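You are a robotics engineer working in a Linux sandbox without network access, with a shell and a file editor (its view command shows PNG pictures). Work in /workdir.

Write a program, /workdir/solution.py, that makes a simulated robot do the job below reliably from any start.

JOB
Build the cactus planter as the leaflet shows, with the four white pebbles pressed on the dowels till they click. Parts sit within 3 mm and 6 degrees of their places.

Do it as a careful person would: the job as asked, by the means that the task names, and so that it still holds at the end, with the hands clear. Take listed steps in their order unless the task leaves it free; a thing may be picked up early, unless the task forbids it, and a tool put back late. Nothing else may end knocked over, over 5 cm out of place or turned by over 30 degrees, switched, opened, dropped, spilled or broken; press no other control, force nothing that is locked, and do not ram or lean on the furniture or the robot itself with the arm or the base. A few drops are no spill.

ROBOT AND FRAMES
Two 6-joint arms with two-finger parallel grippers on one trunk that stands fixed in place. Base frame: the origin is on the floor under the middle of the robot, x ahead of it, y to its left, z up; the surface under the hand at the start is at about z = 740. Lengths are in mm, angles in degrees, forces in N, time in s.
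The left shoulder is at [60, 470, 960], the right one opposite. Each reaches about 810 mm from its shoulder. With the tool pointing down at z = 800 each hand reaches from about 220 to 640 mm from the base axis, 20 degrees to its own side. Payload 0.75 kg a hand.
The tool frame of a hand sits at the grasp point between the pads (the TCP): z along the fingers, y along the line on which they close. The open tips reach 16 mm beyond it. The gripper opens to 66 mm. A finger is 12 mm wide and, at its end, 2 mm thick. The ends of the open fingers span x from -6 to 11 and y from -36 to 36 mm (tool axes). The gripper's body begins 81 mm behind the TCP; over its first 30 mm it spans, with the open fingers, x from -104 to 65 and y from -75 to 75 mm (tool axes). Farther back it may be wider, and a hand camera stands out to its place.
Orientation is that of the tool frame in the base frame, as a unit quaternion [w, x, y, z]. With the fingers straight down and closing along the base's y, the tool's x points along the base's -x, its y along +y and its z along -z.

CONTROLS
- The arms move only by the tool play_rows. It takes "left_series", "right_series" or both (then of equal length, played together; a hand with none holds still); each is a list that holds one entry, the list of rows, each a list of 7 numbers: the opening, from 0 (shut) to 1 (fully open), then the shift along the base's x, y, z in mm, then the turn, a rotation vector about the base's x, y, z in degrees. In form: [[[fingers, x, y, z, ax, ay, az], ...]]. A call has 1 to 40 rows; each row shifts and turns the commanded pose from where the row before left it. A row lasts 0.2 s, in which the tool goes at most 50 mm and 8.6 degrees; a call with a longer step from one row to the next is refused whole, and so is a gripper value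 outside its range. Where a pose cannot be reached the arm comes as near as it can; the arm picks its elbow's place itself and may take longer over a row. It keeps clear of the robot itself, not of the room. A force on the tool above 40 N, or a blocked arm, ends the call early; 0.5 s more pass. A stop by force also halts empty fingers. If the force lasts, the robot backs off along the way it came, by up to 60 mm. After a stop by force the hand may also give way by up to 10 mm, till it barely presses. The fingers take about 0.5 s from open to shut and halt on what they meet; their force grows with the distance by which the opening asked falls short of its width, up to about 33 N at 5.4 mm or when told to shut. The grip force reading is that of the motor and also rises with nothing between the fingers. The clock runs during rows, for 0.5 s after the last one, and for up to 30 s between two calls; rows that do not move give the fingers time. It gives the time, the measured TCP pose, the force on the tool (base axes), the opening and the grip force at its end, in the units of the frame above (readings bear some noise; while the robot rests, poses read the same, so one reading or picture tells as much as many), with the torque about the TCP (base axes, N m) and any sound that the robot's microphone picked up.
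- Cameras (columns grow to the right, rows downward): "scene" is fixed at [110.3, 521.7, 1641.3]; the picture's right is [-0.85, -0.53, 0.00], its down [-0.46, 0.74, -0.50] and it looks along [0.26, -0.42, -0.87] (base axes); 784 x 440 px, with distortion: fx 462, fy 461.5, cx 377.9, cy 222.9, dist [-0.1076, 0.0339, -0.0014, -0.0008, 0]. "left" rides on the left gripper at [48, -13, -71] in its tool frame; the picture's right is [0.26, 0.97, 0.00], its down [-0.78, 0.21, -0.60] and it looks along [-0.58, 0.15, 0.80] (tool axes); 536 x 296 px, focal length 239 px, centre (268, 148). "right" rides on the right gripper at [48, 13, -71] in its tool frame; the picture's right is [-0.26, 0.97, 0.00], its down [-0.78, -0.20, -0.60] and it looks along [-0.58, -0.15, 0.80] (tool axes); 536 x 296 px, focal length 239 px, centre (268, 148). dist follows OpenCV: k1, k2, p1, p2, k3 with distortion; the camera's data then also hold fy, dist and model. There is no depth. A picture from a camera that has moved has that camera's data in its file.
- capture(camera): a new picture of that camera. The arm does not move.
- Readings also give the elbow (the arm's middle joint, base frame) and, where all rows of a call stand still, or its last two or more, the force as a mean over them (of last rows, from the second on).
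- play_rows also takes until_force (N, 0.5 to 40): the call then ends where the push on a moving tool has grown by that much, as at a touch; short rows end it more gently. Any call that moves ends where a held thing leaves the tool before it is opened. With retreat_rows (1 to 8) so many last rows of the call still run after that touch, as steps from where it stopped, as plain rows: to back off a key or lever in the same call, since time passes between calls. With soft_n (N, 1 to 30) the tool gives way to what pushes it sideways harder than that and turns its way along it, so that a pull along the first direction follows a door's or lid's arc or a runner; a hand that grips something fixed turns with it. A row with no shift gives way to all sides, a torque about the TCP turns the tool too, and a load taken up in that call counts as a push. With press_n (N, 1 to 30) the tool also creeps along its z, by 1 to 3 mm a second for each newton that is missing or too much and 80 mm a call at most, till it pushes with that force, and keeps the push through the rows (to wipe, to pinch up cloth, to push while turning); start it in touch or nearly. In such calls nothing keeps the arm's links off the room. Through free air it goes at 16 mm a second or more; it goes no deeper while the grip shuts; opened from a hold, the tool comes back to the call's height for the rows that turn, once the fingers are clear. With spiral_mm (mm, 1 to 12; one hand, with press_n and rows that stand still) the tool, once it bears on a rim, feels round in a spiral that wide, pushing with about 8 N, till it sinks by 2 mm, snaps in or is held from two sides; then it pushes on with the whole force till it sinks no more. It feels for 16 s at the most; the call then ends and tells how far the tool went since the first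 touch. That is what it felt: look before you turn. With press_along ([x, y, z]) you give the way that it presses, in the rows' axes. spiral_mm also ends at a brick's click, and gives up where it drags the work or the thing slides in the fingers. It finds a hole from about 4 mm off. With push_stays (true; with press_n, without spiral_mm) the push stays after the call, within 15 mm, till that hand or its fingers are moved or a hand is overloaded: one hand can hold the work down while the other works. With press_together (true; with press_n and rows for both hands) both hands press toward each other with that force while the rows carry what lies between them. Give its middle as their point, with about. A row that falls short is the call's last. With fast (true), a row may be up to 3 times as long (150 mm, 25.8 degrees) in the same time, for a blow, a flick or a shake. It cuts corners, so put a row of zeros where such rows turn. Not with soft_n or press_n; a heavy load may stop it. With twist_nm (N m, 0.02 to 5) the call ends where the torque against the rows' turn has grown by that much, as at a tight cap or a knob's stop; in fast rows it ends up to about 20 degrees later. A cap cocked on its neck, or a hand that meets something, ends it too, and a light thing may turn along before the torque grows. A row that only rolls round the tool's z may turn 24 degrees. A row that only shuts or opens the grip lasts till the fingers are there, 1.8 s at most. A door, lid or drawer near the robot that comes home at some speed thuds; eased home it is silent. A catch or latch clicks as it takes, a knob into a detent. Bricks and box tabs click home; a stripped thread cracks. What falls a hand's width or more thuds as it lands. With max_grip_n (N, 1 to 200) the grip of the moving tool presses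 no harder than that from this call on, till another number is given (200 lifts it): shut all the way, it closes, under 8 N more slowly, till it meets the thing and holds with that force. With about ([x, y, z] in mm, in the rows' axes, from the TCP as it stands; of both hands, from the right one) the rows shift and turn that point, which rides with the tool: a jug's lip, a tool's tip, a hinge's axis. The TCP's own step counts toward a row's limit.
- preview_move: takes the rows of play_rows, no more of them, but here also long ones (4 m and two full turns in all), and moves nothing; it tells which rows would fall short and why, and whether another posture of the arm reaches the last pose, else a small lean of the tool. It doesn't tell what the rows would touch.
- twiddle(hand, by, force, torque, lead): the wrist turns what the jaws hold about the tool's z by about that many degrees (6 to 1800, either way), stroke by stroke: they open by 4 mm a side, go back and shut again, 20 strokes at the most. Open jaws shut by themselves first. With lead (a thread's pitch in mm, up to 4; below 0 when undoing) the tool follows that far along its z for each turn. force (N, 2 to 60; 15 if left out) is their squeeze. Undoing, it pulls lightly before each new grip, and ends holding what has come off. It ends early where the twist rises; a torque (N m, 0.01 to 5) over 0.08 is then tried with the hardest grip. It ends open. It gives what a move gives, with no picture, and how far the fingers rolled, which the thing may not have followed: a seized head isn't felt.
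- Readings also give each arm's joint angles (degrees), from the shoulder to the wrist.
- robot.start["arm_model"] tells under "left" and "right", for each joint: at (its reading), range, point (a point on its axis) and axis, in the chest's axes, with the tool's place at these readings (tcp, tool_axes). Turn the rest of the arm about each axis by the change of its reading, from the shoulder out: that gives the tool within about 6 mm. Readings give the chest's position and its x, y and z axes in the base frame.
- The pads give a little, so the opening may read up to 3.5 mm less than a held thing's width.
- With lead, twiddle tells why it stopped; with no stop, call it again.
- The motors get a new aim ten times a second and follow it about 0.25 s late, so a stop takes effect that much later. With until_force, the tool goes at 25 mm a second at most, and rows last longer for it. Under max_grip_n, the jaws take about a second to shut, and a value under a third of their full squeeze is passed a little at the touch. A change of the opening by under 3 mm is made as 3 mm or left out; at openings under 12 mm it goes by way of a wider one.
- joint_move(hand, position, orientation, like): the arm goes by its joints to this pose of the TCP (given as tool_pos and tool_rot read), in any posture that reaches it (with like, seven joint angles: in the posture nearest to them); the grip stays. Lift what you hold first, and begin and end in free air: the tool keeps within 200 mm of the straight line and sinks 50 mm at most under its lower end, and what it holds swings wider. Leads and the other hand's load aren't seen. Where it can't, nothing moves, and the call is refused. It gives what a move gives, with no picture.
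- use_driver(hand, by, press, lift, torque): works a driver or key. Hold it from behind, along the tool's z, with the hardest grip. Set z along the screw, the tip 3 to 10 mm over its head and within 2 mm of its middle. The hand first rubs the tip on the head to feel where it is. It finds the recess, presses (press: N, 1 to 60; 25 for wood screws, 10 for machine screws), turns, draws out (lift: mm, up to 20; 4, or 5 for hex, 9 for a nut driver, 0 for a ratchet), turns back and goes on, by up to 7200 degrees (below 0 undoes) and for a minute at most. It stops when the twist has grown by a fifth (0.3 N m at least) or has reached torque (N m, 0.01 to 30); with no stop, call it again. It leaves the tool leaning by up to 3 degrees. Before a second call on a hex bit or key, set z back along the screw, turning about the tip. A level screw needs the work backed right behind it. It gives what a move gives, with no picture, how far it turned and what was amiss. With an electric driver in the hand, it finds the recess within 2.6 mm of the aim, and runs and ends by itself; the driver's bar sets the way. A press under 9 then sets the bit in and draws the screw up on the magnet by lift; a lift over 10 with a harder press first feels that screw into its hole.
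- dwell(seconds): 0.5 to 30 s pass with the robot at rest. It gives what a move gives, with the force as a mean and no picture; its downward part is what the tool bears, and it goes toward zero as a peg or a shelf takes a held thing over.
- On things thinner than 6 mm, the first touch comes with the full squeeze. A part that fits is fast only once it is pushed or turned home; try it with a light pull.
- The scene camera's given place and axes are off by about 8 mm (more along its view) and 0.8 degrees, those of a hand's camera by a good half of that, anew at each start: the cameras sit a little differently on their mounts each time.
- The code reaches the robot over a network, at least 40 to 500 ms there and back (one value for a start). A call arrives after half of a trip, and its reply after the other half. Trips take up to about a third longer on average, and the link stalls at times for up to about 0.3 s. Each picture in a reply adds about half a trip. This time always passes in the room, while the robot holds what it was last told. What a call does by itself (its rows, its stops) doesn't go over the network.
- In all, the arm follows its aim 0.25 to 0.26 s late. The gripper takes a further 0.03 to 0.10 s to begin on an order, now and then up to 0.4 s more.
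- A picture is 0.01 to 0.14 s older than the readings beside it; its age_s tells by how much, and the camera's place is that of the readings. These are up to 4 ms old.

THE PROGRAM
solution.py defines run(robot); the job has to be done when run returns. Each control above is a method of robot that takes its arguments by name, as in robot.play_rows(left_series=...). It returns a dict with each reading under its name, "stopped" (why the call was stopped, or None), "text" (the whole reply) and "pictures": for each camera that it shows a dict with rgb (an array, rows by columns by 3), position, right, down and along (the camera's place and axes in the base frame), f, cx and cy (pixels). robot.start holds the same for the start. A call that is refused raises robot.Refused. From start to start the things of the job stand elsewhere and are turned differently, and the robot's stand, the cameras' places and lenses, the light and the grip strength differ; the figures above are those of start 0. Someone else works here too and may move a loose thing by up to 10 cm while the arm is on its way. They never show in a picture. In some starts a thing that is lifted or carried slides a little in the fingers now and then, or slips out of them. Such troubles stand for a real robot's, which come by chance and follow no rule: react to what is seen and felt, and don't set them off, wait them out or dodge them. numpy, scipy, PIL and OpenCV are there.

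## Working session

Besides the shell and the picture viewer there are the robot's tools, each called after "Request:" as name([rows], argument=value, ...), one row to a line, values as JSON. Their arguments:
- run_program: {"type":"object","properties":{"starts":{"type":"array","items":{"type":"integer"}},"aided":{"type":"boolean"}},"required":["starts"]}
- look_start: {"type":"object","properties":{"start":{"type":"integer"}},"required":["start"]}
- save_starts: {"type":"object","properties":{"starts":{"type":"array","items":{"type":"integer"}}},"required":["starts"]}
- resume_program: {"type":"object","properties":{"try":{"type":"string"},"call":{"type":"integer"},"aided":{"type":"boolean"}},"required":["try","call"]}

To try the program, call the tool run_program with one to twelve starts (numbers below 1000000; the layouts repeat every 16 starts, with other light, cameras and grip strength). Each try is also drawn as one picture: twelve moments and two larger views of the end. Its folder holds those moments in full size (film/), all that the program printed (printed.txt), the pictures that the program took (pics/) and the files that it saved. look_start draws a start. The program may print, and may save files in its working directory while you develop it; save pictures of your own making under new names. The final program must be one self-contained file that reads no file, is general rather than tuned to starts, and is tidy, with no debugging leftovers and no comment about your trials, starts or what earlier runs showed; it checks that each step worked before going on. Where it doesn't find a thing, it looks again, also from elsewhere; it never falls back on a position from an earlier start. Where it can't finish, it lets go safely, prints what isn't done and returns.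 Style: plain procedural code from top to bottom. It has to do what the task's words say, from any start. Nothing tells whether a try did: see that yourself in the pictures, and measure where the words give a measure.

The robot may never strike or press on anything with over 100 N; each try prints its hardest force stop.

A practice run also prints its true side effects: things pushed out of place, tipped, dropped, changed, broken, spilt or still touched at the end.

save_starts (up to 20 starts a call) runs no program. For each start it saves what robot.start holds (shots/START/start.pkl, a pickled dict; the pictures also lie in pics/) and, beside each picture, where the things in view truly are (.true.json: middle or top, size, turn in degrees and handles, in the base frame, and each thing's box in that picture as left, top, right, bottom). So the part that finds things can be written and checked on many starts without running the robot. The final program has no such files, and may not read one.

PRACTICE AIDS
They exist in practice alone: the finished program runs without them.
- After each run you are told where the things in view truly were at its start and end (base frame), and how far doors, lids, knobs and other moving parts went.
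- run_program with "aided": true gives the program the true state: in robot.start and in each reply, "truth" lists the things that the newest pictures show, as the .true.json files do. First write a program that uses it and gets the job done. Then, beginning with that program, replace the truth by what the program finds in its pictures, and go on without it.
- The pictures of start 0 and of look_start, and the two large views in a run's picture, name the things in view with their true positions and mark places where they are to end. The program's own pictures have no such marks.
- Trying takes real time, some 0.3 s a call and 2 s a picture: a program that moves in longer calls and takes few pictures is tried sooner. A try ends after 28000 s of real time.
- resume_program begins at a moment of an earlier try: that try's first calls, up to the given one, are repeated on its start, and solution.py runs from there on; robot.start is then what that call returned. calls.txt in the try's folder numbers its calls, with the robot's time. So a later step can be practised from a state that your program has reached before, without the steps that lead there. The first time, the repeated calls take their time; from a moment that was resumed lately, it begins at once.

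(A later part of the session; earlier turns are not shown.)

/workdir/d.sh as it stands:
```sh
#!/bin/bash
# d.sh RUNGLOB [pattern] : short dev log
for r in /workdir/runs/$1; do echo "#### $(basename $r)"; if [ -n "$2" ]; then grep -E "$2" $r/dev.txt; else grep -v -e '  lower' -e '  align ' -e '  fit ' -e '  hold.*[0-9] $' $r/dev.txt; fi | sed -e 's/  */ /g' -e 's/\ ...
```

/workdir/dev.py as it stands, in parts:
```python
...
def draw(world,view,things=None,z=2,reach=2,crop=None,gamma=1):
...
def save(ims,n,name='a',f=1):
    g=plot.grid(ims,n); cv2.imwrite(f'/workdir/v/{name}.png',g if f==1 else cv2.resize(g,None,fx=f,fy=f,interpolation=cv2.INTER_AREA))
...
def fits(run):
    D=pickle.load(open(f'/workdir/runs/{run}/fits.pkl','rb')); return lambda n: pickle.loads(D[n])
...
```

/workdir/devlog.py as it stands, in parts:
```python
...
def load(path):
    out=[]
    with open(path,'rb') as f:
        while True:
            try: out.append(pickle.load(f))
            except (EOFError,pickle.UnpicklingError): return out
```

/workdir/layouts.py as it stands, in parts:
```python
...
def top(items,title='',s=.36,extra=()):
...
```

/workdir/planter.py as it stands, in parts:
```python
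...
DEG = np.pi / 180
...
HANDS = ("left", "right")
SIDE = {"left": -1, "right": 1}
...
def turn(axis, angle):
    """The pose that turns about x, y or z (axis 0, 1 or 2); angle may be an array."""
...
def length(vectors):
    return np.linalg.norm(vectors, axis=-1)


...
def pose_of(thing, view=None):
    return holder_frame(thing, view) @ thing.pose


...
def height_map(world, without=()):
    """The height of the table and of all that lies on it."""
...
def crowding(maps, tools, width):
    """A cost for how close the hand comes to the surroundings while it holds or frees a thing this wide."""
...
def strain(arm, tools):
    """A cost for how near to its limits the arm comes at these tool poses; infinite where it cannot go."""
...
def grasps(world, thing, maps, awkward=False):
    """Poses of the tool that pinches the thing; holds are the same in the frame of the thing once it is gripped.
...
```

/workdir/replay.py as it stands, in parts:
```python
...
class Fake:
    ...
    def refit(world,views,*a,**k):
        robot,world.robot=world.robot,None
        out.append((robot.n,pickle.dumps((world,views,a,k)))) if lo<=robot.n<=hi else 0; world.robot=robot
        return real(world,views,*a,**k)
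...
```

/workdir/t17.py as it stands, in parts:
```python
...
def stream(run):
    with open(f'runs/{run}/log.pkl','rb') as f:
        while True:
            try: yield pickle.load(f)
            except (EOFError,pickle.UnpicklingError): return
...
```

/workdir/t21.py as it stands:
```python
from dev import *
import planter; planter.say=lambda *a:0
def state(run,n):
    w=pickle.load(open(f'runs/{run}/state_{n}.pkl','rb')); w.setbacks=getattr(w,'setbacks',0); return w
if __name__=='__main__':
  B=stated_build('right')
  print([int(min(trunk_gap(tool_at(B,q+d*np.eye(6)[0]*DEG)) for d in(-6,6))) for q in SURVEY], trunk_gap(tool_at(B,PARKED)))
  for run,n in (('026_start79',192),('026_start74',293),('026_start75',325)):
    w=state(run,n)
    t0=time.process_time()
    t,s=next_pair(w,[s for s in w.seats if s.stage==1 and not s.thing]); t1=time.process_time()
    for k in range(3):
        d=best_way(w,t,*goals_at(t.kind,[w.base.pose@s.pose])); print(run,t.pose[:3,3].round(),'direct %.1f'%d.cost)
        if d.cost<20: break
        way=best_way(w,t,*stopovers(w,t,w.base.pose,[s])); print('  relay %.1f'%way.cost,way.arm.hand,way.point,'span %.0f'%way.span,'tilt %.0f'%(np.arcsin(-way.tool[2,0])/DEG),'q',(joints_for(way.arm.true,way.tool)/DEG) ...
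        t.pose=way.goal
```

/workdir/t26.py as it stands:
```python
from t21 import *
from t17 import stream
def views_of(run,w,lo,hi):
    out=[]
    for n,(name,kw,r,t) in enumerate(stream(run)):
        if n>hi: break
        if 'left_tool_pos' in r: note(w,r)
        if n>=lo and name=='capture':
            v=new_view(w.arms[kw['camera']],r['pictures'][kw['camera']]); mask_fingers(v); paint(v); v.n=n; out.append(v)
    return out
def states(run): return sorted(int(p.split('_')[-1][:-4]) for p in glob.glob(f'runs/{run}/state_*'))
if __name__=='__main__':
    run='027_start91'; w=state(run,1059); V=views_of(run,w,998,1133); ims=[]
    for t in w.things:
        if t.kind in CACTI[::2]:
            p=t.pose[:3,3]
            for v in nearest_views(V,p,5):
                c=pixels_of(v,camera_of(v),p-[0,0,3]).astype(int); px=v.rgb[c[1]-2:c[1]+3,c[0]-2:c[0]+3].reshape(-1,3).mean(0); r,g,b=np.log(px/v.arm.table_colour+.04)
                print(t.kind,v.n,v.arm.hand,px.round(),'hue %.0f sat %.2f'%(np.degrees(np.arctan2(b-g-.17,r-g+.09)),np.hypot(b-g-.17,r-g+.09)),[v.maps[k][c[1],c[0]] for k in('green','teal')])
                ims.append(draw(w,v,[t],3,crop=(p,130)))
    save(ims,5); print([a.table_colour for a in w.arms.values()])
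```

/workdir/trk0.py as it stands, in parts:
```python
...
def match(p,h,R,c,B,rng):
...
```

View /workdir/v/a.png

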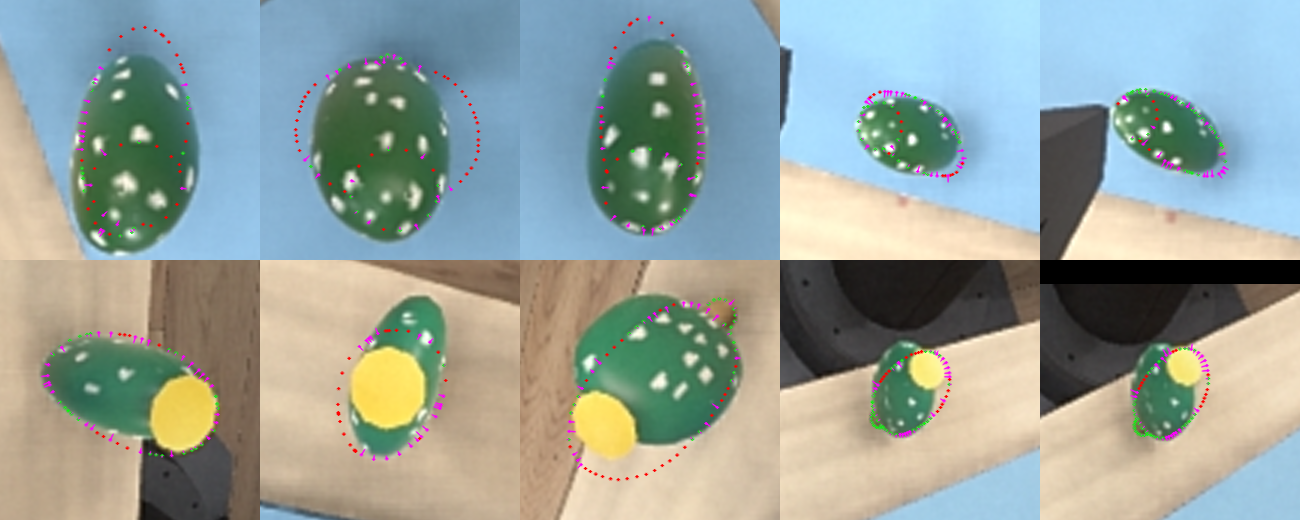

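```bash
cd /workdir; grep -n 'TROUBLE' runs/027_start83/dev.txt | head -2; ./d.sh 027_start83 | awk '/SEATED.*bed/{c=1} c' | head -34 | cut -c1-150; echo; ./d.sh 027_start86 | grep -v -e fits -e '  there' -e recognise | awk '/TROUBLE/{c++} c<4' | tail -42 | cut -c1-150
```

```text
630:TROUBLE 694 the flat cactus is out of reach
649:TROUBLE 762 the flat cactus is out of reach
 > SEATED 658 bed true-mine [0.1 -0.3 0.9] z 784.0 tilt 0 /0 dyaw -0 
 there bed 840.63 0.99
=== state 658 t 1180.1
 fits [0.9] [376.09]
 recognise flat cactus 0.9 [583.34 -9.02 777.09] 0.44
move part flat cactus
take flat cactus right cost 27.46
 grip 16.6 of 17.6 tilt 42.0 joints [34.84 64.74 45.31 38.51 38.62 -53.03]
 > gripped 673 flat cactus true-mine [2.7 0.7 1.5] z 772.0 tilt 1 /1 dyaw 10 
 SLID flat cactus 1 0.55 0.82 [-3.5 0.79 -4.81] [2.21 -0.38 -2.08]
 hold flat cactus 331.0 0.82
 SLID flat cactus 1 0.83 0.98 [-3.42 -1.6 -3.57] [0.97 -0.09 -0.92]
 hold flat cactus 358.11 0.98
 fits [0.1 0.1] [-187.48 -222.27]
 recognise flat cactus 0.1 [494.02 -87.48 784.69] 0.21
 fits [0.13 0.52] [-140.09 70.04]
 recognise flat cactus 0.52 [527.45 -47.98 756.52] 101.71
 fits [0.15 0.89] [-244.91 552.03]
 recognise flat cactus 0.89 [523.11 -53.09 760.75] 90.04
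move part flat cactus
TROUBLE 694 the flat cactus is out of reach
 there pebble 591.62 0.99
 there pebble 483.13 0.79
 there pebble 449.87 0.92
 there pebble 434.9 0.92
 there bed 1915.63 0.89
 fits [0.33 0.69] [-55.75 293.03]
 recognise flat cactus 0.69 [524.74 -51.95 758.8] 95.04
 fits [0.87] [283.06]
 recognise round cactus 0.87 [373.08 -230.87 770.72] 0.42
 fits [0.9] [284.41]
 recognise tall cactus 0.9 [589.32 -312.48 783.84] 0.21
survey 756 emptied [] missing []
=== state 756 t 1378.9

 wiggle 6.19 [-1.1 1.67 -6.19]
 wiggle 5.96 [-2.35 2.75 -5.96]
 SLID long slat 1 0.83 1.0 [-0.15 -0.95 0.59] [0.08 0.02 -0.27]
 hold long slat 437.19 1.0
 depth 17 [3.49 7.45] joints [54. 42. 72. -12. 61. -113.]
 > FAILED 466 long slat true-mine [2.5 0. 2.] z 814.0 tilt 1 /2 dyaw 1 
 hold long slat 412.45 0.97
 hold long slat 412.45 1.0
 hold long slat 412.44 0.99
 > aligned 479 long slat true-mine [2.9 1.8 0.3] z 818.0 tilt 1 /1 dyaw 1 
 wiggle 6.16 [-0.77 2.03 -6.16]
 SLID long slat 1 0.72 0.98 [-0.02 -2.37 0.09] [0.01 -0.02 0.01]
 hold long slat 412.44 0.98
 depth 17 [-4.33 4.57] joints [54. 42. 74. -13. 60. -112.]
 > FAILED 485 long slat true-mine [1.9 -0.1 1.4] z 808.0 tilt 2 /3 dyaw 1 
 hold long slat 405.6 1.0
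 hold long slat 405.6 0.99
 hold long slat 405.57 1.0
 > aligned 497 long slat true-mine [1.6 1.2 0.8] z 818.0 tilt 1 /1 dyaw 0 
 wiggle 6.33 [-0.85 0.83 -6.33]
 wiggle 6.29 [-2.59 0.91 -6.29]
 SLID long slat 1 0.39 0.98 [0.12 -4.63 -0.52] [-0.31 -0.01 -0.08]
 hold long slat 405.57 0.98
 depth 17 [-7.8 7.53] joints [55. 42. 74. -16. 59. -109.]
 > FAILED 506 long slat true-mine [2.8 -0.9 1.7] z 808.0 tilt 4 /6 dyaw 1 
 SLID long slat 1 0.67 0.99 [0.07 -1.96 -0.37] [-0.2 0. -0.16]
 hold long slat 359.48 0.99
 hold long slat 355.08 0.87
HEARD thud
TROUBLE 523 the long slat is not where it was
 there long slat 2630.57 0.73
survey 585 emptied [] missing ['bed']
=== state 585 t 1182.8
take long slat left cost 2.03
TROUBLE 587 the long slat is not where it was
 there long slat 2474.05 0.75
survey 649 emptied [] missing ['long slat']
=== state 649 t 1341.5
TROUBLE 649 a long slat is not to be seen
 there long slat 2608.09 0.69
survey 711 emptied [] missing ['bed', 'long slat']
=== state 711 t 1490.3
```

```bash
cd /workdir; ./d.sh 027_start86 | grep -v -e fits -e '  there' -e recognise -e '  *hold' -e wiggle | awk '/TROUBLE/{c++} c<1' | cut -c1-150; sed -n '505,526p' runs/027_start86/calls.txt | cut -c1-120
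```

```text
#### 027_start86
mount left [0.1 -0.95 -0.82]
mount right [0.8 0.7 0.45]
calibrated [0.81]
survey 67 emptied [] missing []
site [410. 30.] -170.71 14.44 stay 81.02 ['long slat', 'pebble']
move part long slat
take long slat left cost 1.41
 grip 21.0 of 22 tilt 0.0 joints [50.64 47.11 74.11 2.22 59.3 -9.84]
 > gripped 82 long slat true-mine [-1. -0.6 0.4] z 751.0 tilt 3 /2 dyaw 0 
site [410. 30.] -170.72 12.45 stay 87.02 ['pebble']
move part pebble
take pebble right cost 0.24
 grip 22.8 of 23.8 tilt 0.0 joints [47.23 52.88 63.31 2.89 62.57 77.86]
 > gripped 115 pebble true-mine [-0.9 -0.7 0.7] z 751.0 tilt 4 /0 dyaw -3 
site [410. 30.] -170.7 11.26 stay 87.03 []
take base right cost 0.74
 grip 7.5 of 8 tilt 21.0 joints [48.14 55.58 55.92 0.63 46.75 3.28]
dragged [-0.09 -0.06 -1.06 -6.67 1.85 0.29]
=== state 149 t 340.8
take long slat left cost 0.91
 grip 21.0 of 22 tilt -21.0 joints [17.62 44.12 83.37 9.63 73.88 13.31]
 > gripped 158 long slat true-mine [2.3 0.1 1.3] z 755.0 tilt 0 /0 dyaw 1 
 > aligned 169 long slat true-mine [-0.4 0.7 0.7] z 819.0 tilt 1 /1 dyaw 1 
 depth 43 [-1.71 -1.43] joints [59. 56. 49. -19. 70. -108.]
 depth -1 [1.41 0.79] joints [59. 61. 48. -20. 67. -106.]
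 > SEATED 188 long slat true-mine [-0. -0.3 0.5] z 764.0 tilt 0 /0 dyaw 0 
 there long slat 589.92 0.74
=== state 188 t 408.8
take long slat left cost 0.21
 grip 21.0 of 22 tilt -7.0 joints [35.06 36.03 96.11 -3.93 42.79 -141.37]
 > gripped 196 long slat true-mine [-0.4 -0.5 1.6] z 755.0 tilt 0 /1 dyaw -0 
 > aligned 209 long slat true-mine [-0.2 2. 0.3] z 818.0 tilt 1 /1 dyaw 0 
 SLID long slat 1 0.8 0.99 [-0.05 -2.51 0.39] [1.19 0.01 0.42]
 depth 43 [-5.9 2.33] joints [51. 44. 69. -5. 65. -120.]
 SLID long slat 1 0.66 0.99 [0.03 2.19 0.06] [0.18 -0.1 -0.16]
 depth -1 [-1.31 2.36] joints [51. 49. 69. -5. 62. -119.]
 > SEATED 229 long slat true-mine [-0.8 -0. 0.5] z 764.0 tilt 0 /0 dyaw 0 
 there long slat 507.06 0.97
=== state 229 t 481.4
take short slat left cost 1.96
 grip 21.0 of 22 tilt 35.0 joints [18.19 63.22 49.42 31.52 41.37 -54.21]
 > gripped 237 short slat true-mine [0.3 0.2 1.] z 747.0 tilt 0 /0 dyaw -0 
 > aligned 250 short slat true-mine [-1.1 1.5 0.1] z 817.0 tilt 1 /1 dyaw -0 
 SLID short slat 1 0.77 0.97 [-0.09 -0.58 -0.2] [-0.13 -0.13 0.15]
 depth 30 [6.85 6.87] joints [36. 48. 65. 36. 46. -66.]
 > FAILED 256 short slat true-mine [0.2 0.1 0.6] z 814.0 tilt 1 /1 dyaw -0 
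 > aligned 266 short slat true-mine [-1. 1.2 0.2] z 820.0 tilt 1 /1 dyaw -0 
 depth 30 [6.82 6.49] joints [36. 49. 64. 36. 47. -65.]
 > FAILED 273 short slat true-mine [-0.4 0.2 0.8] z 814.0 tilt 1 /1 dyaw -0 
 > aligned 286 short slat true-mine [-1.3 1.6 0.8] z 818.0 tilt 1 /1 dyaw -0 
 depth 30 [-0.73 -1.58] joints [36. 49. 66. 36. 46. -67.]
 SLID short slat 1 0.75 0.95 [0.02 -1.67 0.5] [-0.73 0.79 1.4]
 depth -1 [-0.46 0.64] joints [36. 52. 65. 38. 44. -69.]
 > SEATED 304 short slat true-mine [-0.3 0.9 0.4] z 777.0 tilt 0 /0 dyaw -0 
 there short slat 234.01 0.97
=== state 304 t 619.3
take short slat left cost 1.39
 grip 21.0 of 22 tilt -20.52 joints [47.04 21.78 130.85 -39.53 37.75 -22.23]
 > gripped 313 short slat true-mine [-2. 0.7 0.9] z 754.0 tilt 13 /12 dyaw -0 
 > aligned 326 short slat true-mine [0.7 0.4 0.] z 816.0 tilt 0 /0 dyaw 0 
 depth 30 [0.81 0.33] joints [55. 35. 87. 14. 43. 144.]
 SLID short slat 1 0.92 0.97 [0.16 1.27 -0.44] [-0.41 -0.08 -0.54]
 depth -1 [1.17 1.53] joints [55. 39. 87. 15. 41. 142.]
 > SEATED 343 short slat true-mine [0.5 0.6 0.4] z 777.0 tilt 0 /0 dyaw 0 
 there short slat 503.88 0.94
=== state 343 t 687.0
take long slat left cost 1.19
 grip 21.0 of 22 tilt -21.0 joints [11.65 41.74 87.98 7.63 71.63 7.88]
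 > gripped 351 long slat true-mine [0.8 0.2 1.5] z 755.0 tilt 0 /0 dyaw 0 
 > aligned 365 long slat true-mine [0.8 1.1 0.4] z 816.0 tilt 1 /1 dyaw 1 
 SLID long slat 1 0.75 1.0 [-0. -2.62 -0.06] [-0.21 0.09 0.46]
 depth 17 [-9.83 -1.23] joints [59. 58. 45. -18. 73. -109.]
 SLID long slat 1 0.76 0.95 [-0.01 2.38 0.06] [-0.26 -0.13 -0.06]
 depth -1 [-0.57 1.02] joints [59. 59. 45. -18. 71. -108.]
 > SEATED 380 long slat true-mine [-0.3 -0.3 0.5] z 790.0 tilt 0 /0 dyaw 1 
 there long slat 596.0 0.96
=== state 380 t 755.4
take long slat left cost 0.26
 grip 21.0 of 22 tilt 0.0 joints [3.59 30.75 108.77 2.84 41.11 0.41]
 > gripped 388 long slat true-mine [3.2 0.3 1.9] z 747.0 tilt 0 /0 dyaw 0 
 > aligned 398 long slat true-mine [1.9 1.3 0.6] z 820.0 tilt 1 /1 dyaw 1 
 SLID long slat 1 0.88 0.99 [-0.09 -1.15 0.52] [0.73 0.1 0.45]
 depth 17 [3.31 6.77] joints [49. 47. 62. 2. 73. -124.]
 > FAILED 406 long slat true-mine [2.3 -0.3 1.5] z 813.0 tilt 1 /2 dyaw 1 
 > aligned 419 long slat true-mine [2.3 0.9 1.3] z 818.0 tilt 2 /1 dyaw 1 
 SLID long slat 1 0.43 0.99 [0.04 -5.29 -0.26] [0.14 -0.06 -0.16]
 depth 17 [-9.37 7.08] joints [49. 47. 63. 1. 71. -123.]
 > FAILED 427 long slat true-mine [2.4 0.1 1.7] z 807.0 tilt 5 /6 dyaw 1 
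 SLID long slat 1 0.78 1.0 [0.08 -0.99 -0.12] [0.27 -0.06 -0.03]
 > aligned 440 long slat true-mine [2.7 1.2 0.7] z 817.0 tilt 1 /1 dyaw 0 
 SLID long slat 1 0.51 1.0 [0.1 -4.52 -0.04] [-0.28 -0.05 -0.27]
 depth 17 [-6.5 7.42] joints [51. 44. 68. -5. 66. -119.]
 > FAILED 446 long slat true-mine [2. -0.9 1.1] z 808.0 tilt 4 /5 dyaw 1 
 SLID long slat 1 0.63 1.0 [0.12 -2.27 -0.11] [-0.12 0. 0.05]
 > aligned 459 long slat true-mine [3.1 1.2 1.1] z 818.0 tilt 2 /1 dyaw 1 
 SLID long slat 1 0.83 1.0 [-0.15 -0.95 0.59] [0.08 0.02 -0.27]
 depth 17 [3.49 7.45] joints [54. 42. 72. -12. 61. -113.]
 > FAILED 466 long slat true-mine [2.5 0. 2.] z 814.0 tilt 1 /2 dyaw 1 
 > aligned 479 long slat true-mine [2.9 1.8 0.3] z 818.0 tilt 1 /1 dyaw 1 
 SLID long slat 1 0.72 0.98 [-0.02 -2.37 0.09] [0.01 -0.02 0.01]
 depth 17 [-4.33 4.57] joints [54. 42. 74. -13. 60. -112.]
 > FAILED 485 long slat true-mine [1.9 -0.1 1.4] z 808.0 tilt 2 /3 dyaw 1 
 > aligned 497 long slat true-mine [1.6 1.2 0.8] z 818.0 tilt 1 /1 dyaw 0 
 SLID long slat 1 0.39 0.98 [0.12 -4.63 -0.52] [-0.31 -0.01 -0.08]
 depth 17 [-7.8 7.53] joints [55. 42. 74. -16. 59. -109.]
 > FAILED 506 long slat true-mine [2.8 -0.9 1.7] z 808.0 tilt 4 /6 dyaw 1 
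 SLID long slat 1 0.67 0.99 [0.07 -1.96 -0.37] [-0.2 0. -0.16]
HEARD thud
505 1001.5 s play_rows
506 1001.8 s capture
507 1005.5 s play_rows
508 1007.8 s play_rows
509 1008.2 s capture
510 1017.5 s play_rows
511 1017.8 s capture
512 1020.5 s play_rows
513 1023.3 s play_rows
514 1025.6 s play_rows
515 1027.0 s play_rows
516 1030.7 s play_rows
517 1039.3 s play_rows
518 1044.0 s play_rows
519 1044.3 s capture
520 1048.4 s play_rows
521 1048.7 s capture
522 1052.8 s play_rows
523 1053.1 s capture
524 1058.7 s play_rows
525 1060.0 s play_rows
526 1061.8 s play_rows
```

View /workdir/runs/027_start86/film.png

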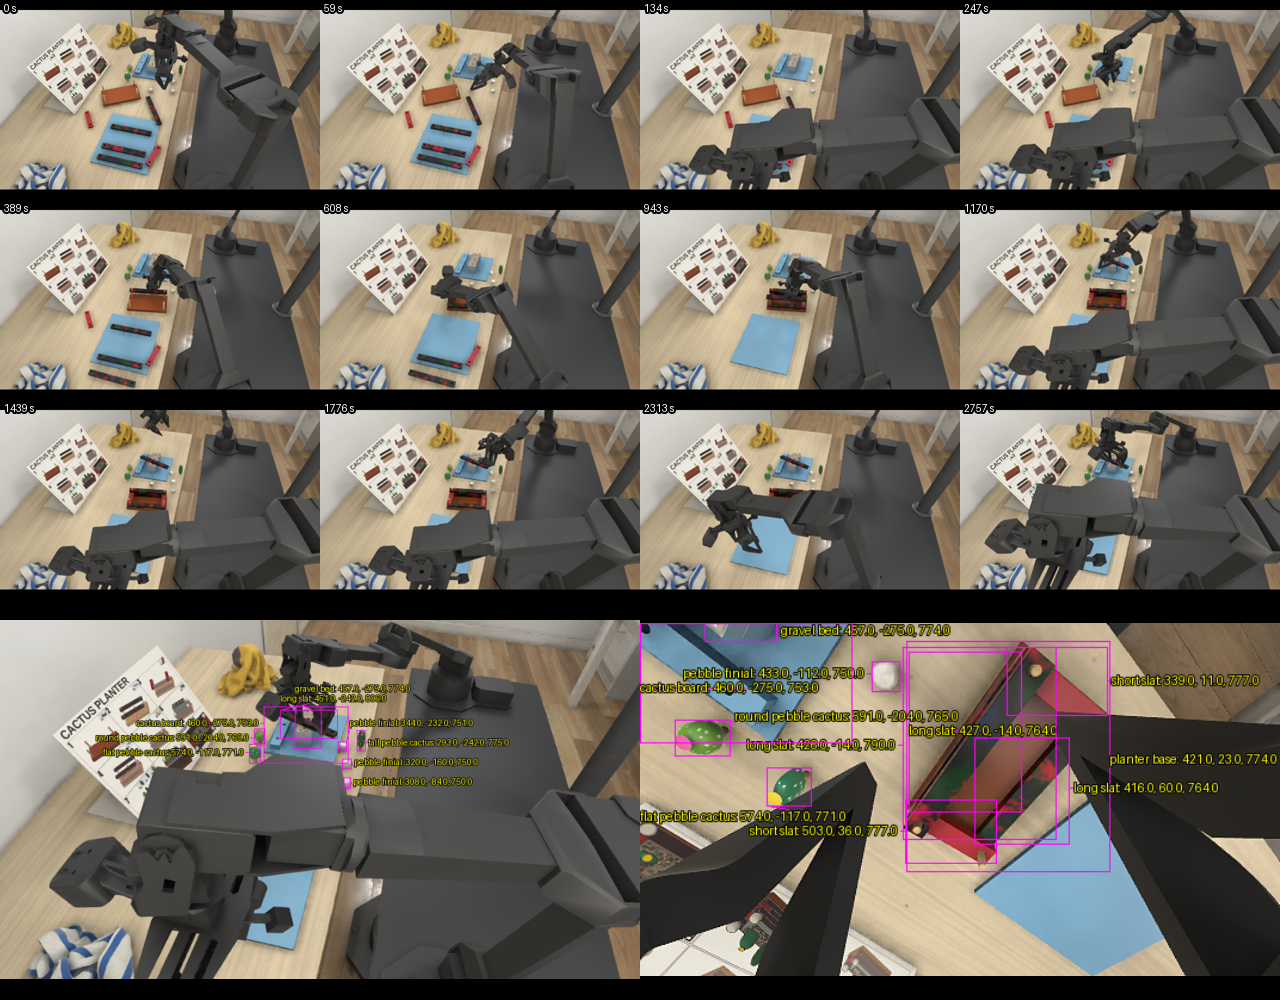

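```bash
cd /workdir; (python replay.py 027_start86 380 520 2>&1 | tail -1) ; cat > t27.py <<'E'
from t26 import *
import layouts
F=pickle.load(open('runs/027_start86/fits.pkl','rb')); ims=[]
for n in sorted(F)[2:6]:
    w,views,a,k=pickle.loads(F[n]); refit(w,views,*a,**k)
    for v in views: ims.append(draw(w,v,[t for t in w.things if t.holder is not None or t is w.base],1.3))
    print(n,len(views))
save(ims[:6],2)
w=state('027_start83',756); t=[t for t in w.things if t.kind=='flat cactus'][0]; print(t.pose)
for aw in (False,True):
    maps=height_map(w,[t]),height_map(w); o=grasps(w,t,maps,aw); cr=crowding(maps,o.tools,o.spans.max())
    print('crowd ok',np.isfinite(cr).reshape(-1,34).sum(1),'cost ok',np.isfinite(o.costs).reshape(-1,34).sum(1),[(h,np.isfinite(strain(a,o.tools)).reshape(-1,34).sum(1),np.isfinite(o.costs+strain(a,o.tools)).sum()) for h,a in w.arms.items()])
cv2.imwrite('v/b.png',layouts.top([(t.kind,pose_of(t)) for t in w.things],'',s=.8))
E
python t27.py
```

```text
[380, 382, 384, 388, 394, 412, 434, 453, 472, 492]
384 1
388 1
394 2
412 2
[[ -0.67  -0.72  -0.16 524.26]
 [ -0.12  -0.11   0.99 -52.01]
 [ -0.73   0.68  -0.01 760.46]
 [  0.     0.     0.     1.  ]]
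crowd ok [24] cost ok [0] [('left', array([5]), np.int64(0)), ('right', array([13]), np.int64(0))]
crowd ok [24 24 23 26 11] cost ok [0 0 0 0 1] [('left', array([5, 0, 7, 0, 3]), np.int64(0)), ('right', array([13, 13,  0, 14,  0]), np.int64(0))]
```

View /workdir/v/a.png

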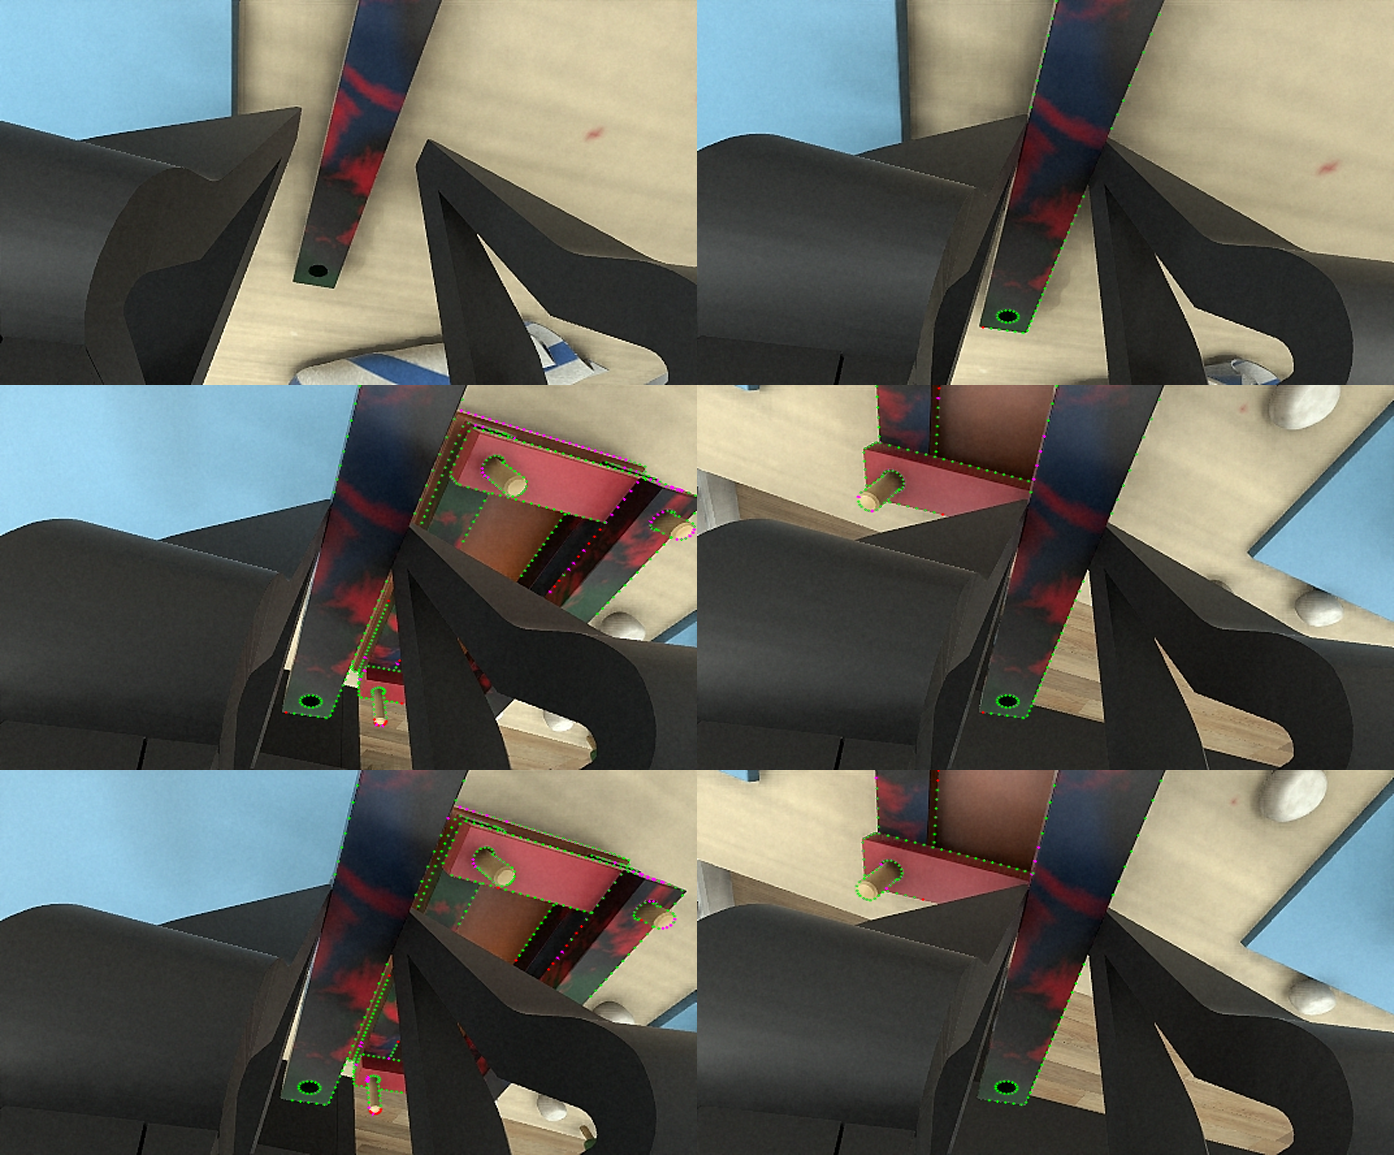

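View /workdir/v/b.png

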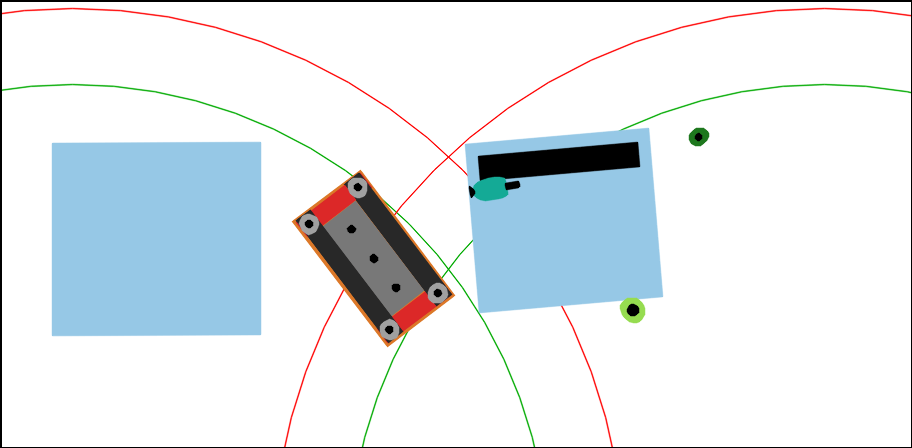

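```bash
cd /workdir; cat > t28.py <<'E'
from t17 import *
rows=[]
for run in sorted(glob.glob('runs/02[67]_start*')):
    if run[-2:] in('72','77','80','85') and '026' in run: continue
    txt=open(run+'/dev.txt').read(); ev={}; hand=None; prev=None; att=0
    for l in txt.split('\n'):
        m=re.match(r'take (.*) (left|right) cost',l)
        if m: hand=m[2]; att=0
        m=re.match(r' > (aligned|SEATED|FAILED) (\d+) (.*) true-mine \[(.*)\].*dyaw (\S+)(.*)',l)
        if m:
            if m[1]=='aligned': prev=ev[int(m[2])]=dict(kind=m[3],hand=hand,e=np.array(m[4].split(),float),dyaw=float(m[5]),ok=None,run=run[5:],att=att,old='old' in m[6]); att+=1
            elif prev is not None: prev['ok']=m[1]=='SEATED'
    B=None
    for n,(name,kw,r,t) in enumerate(stream(run[5:])):
        for t in r.get('truth',[]):
            if t['name']=='planter base': B=t
        if n in ev:
            d=ev[n]; h=d['hand']; R=Rotation.from_quat(np.roll(r[h+'_tool_rot'],-1)).as_matrix(); y=B['yaw']*DEG; y+=np.pi*(np.sin(y)>0)
            e=turn(2,y)[:2,:2]@d['e'][:2]; yh=R[:2,1]/length(R[:2,1]); xh=np.array([-yh[1],yh[0]]); xh*=np.sign(xh@R[:2,0])
            out=np.array(r[h+'_tool_pos'][:2])-[60,-470*SIDE[h]]; out/=length(out)
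            d.update(along=e@xh,across=e@yh*SIDE[h],rad=e@out,tan=e@[-out[1],out[0]]*SIDE[h],tilt=np.arcsin(-R[2,0])/DEG,q=np.array(r[h+'_joint angles']),amb=abs(np.sin(y))<.15,n=n); rows.append(d)
pickle.dump(rows,open('v/al.pkl','wb'))
for k in ('long slat','short slat','pebble','bed','cactus'):
  for h in HANDS:
    S=[d for d in rows if k in d['kind'] and d['hand']==h and d['att']==0 and not d['amb']]
    if S: print(k,h,len(S),'ok %.2f'%np.mean([bool(d['ok']) for d in S]),' '.join('%s %.1f±%.1f'%(f,np.mean([d[f] for d in S]),np.std([d[f] for d in S])) for f in('along','across','rad','tan','dyaw')),'z %.1f±%.1f'%(np.mean([d['e'][2] for d in S]),np.std([d['e'][2] for d in S])))
print(collections.Counter((d['att'],d['ok']) for d in rows))
E
python t28.py
```

```text
Traceback (most recent call last):
  File "/workdir/t28.py", line 18, in <module>
    d=ev[n]; h=d['hand']; R=Rotation.from_quat(np.roll(r[h+'_tool_rot'],-1)).as_matrix(); y=B['yaw']*DEG; y+=np.pi*(np.sin(y)>0)
                                                       ~^^^^^^^^^^^^^^^
KeyError: 'left_tool_rot'
```

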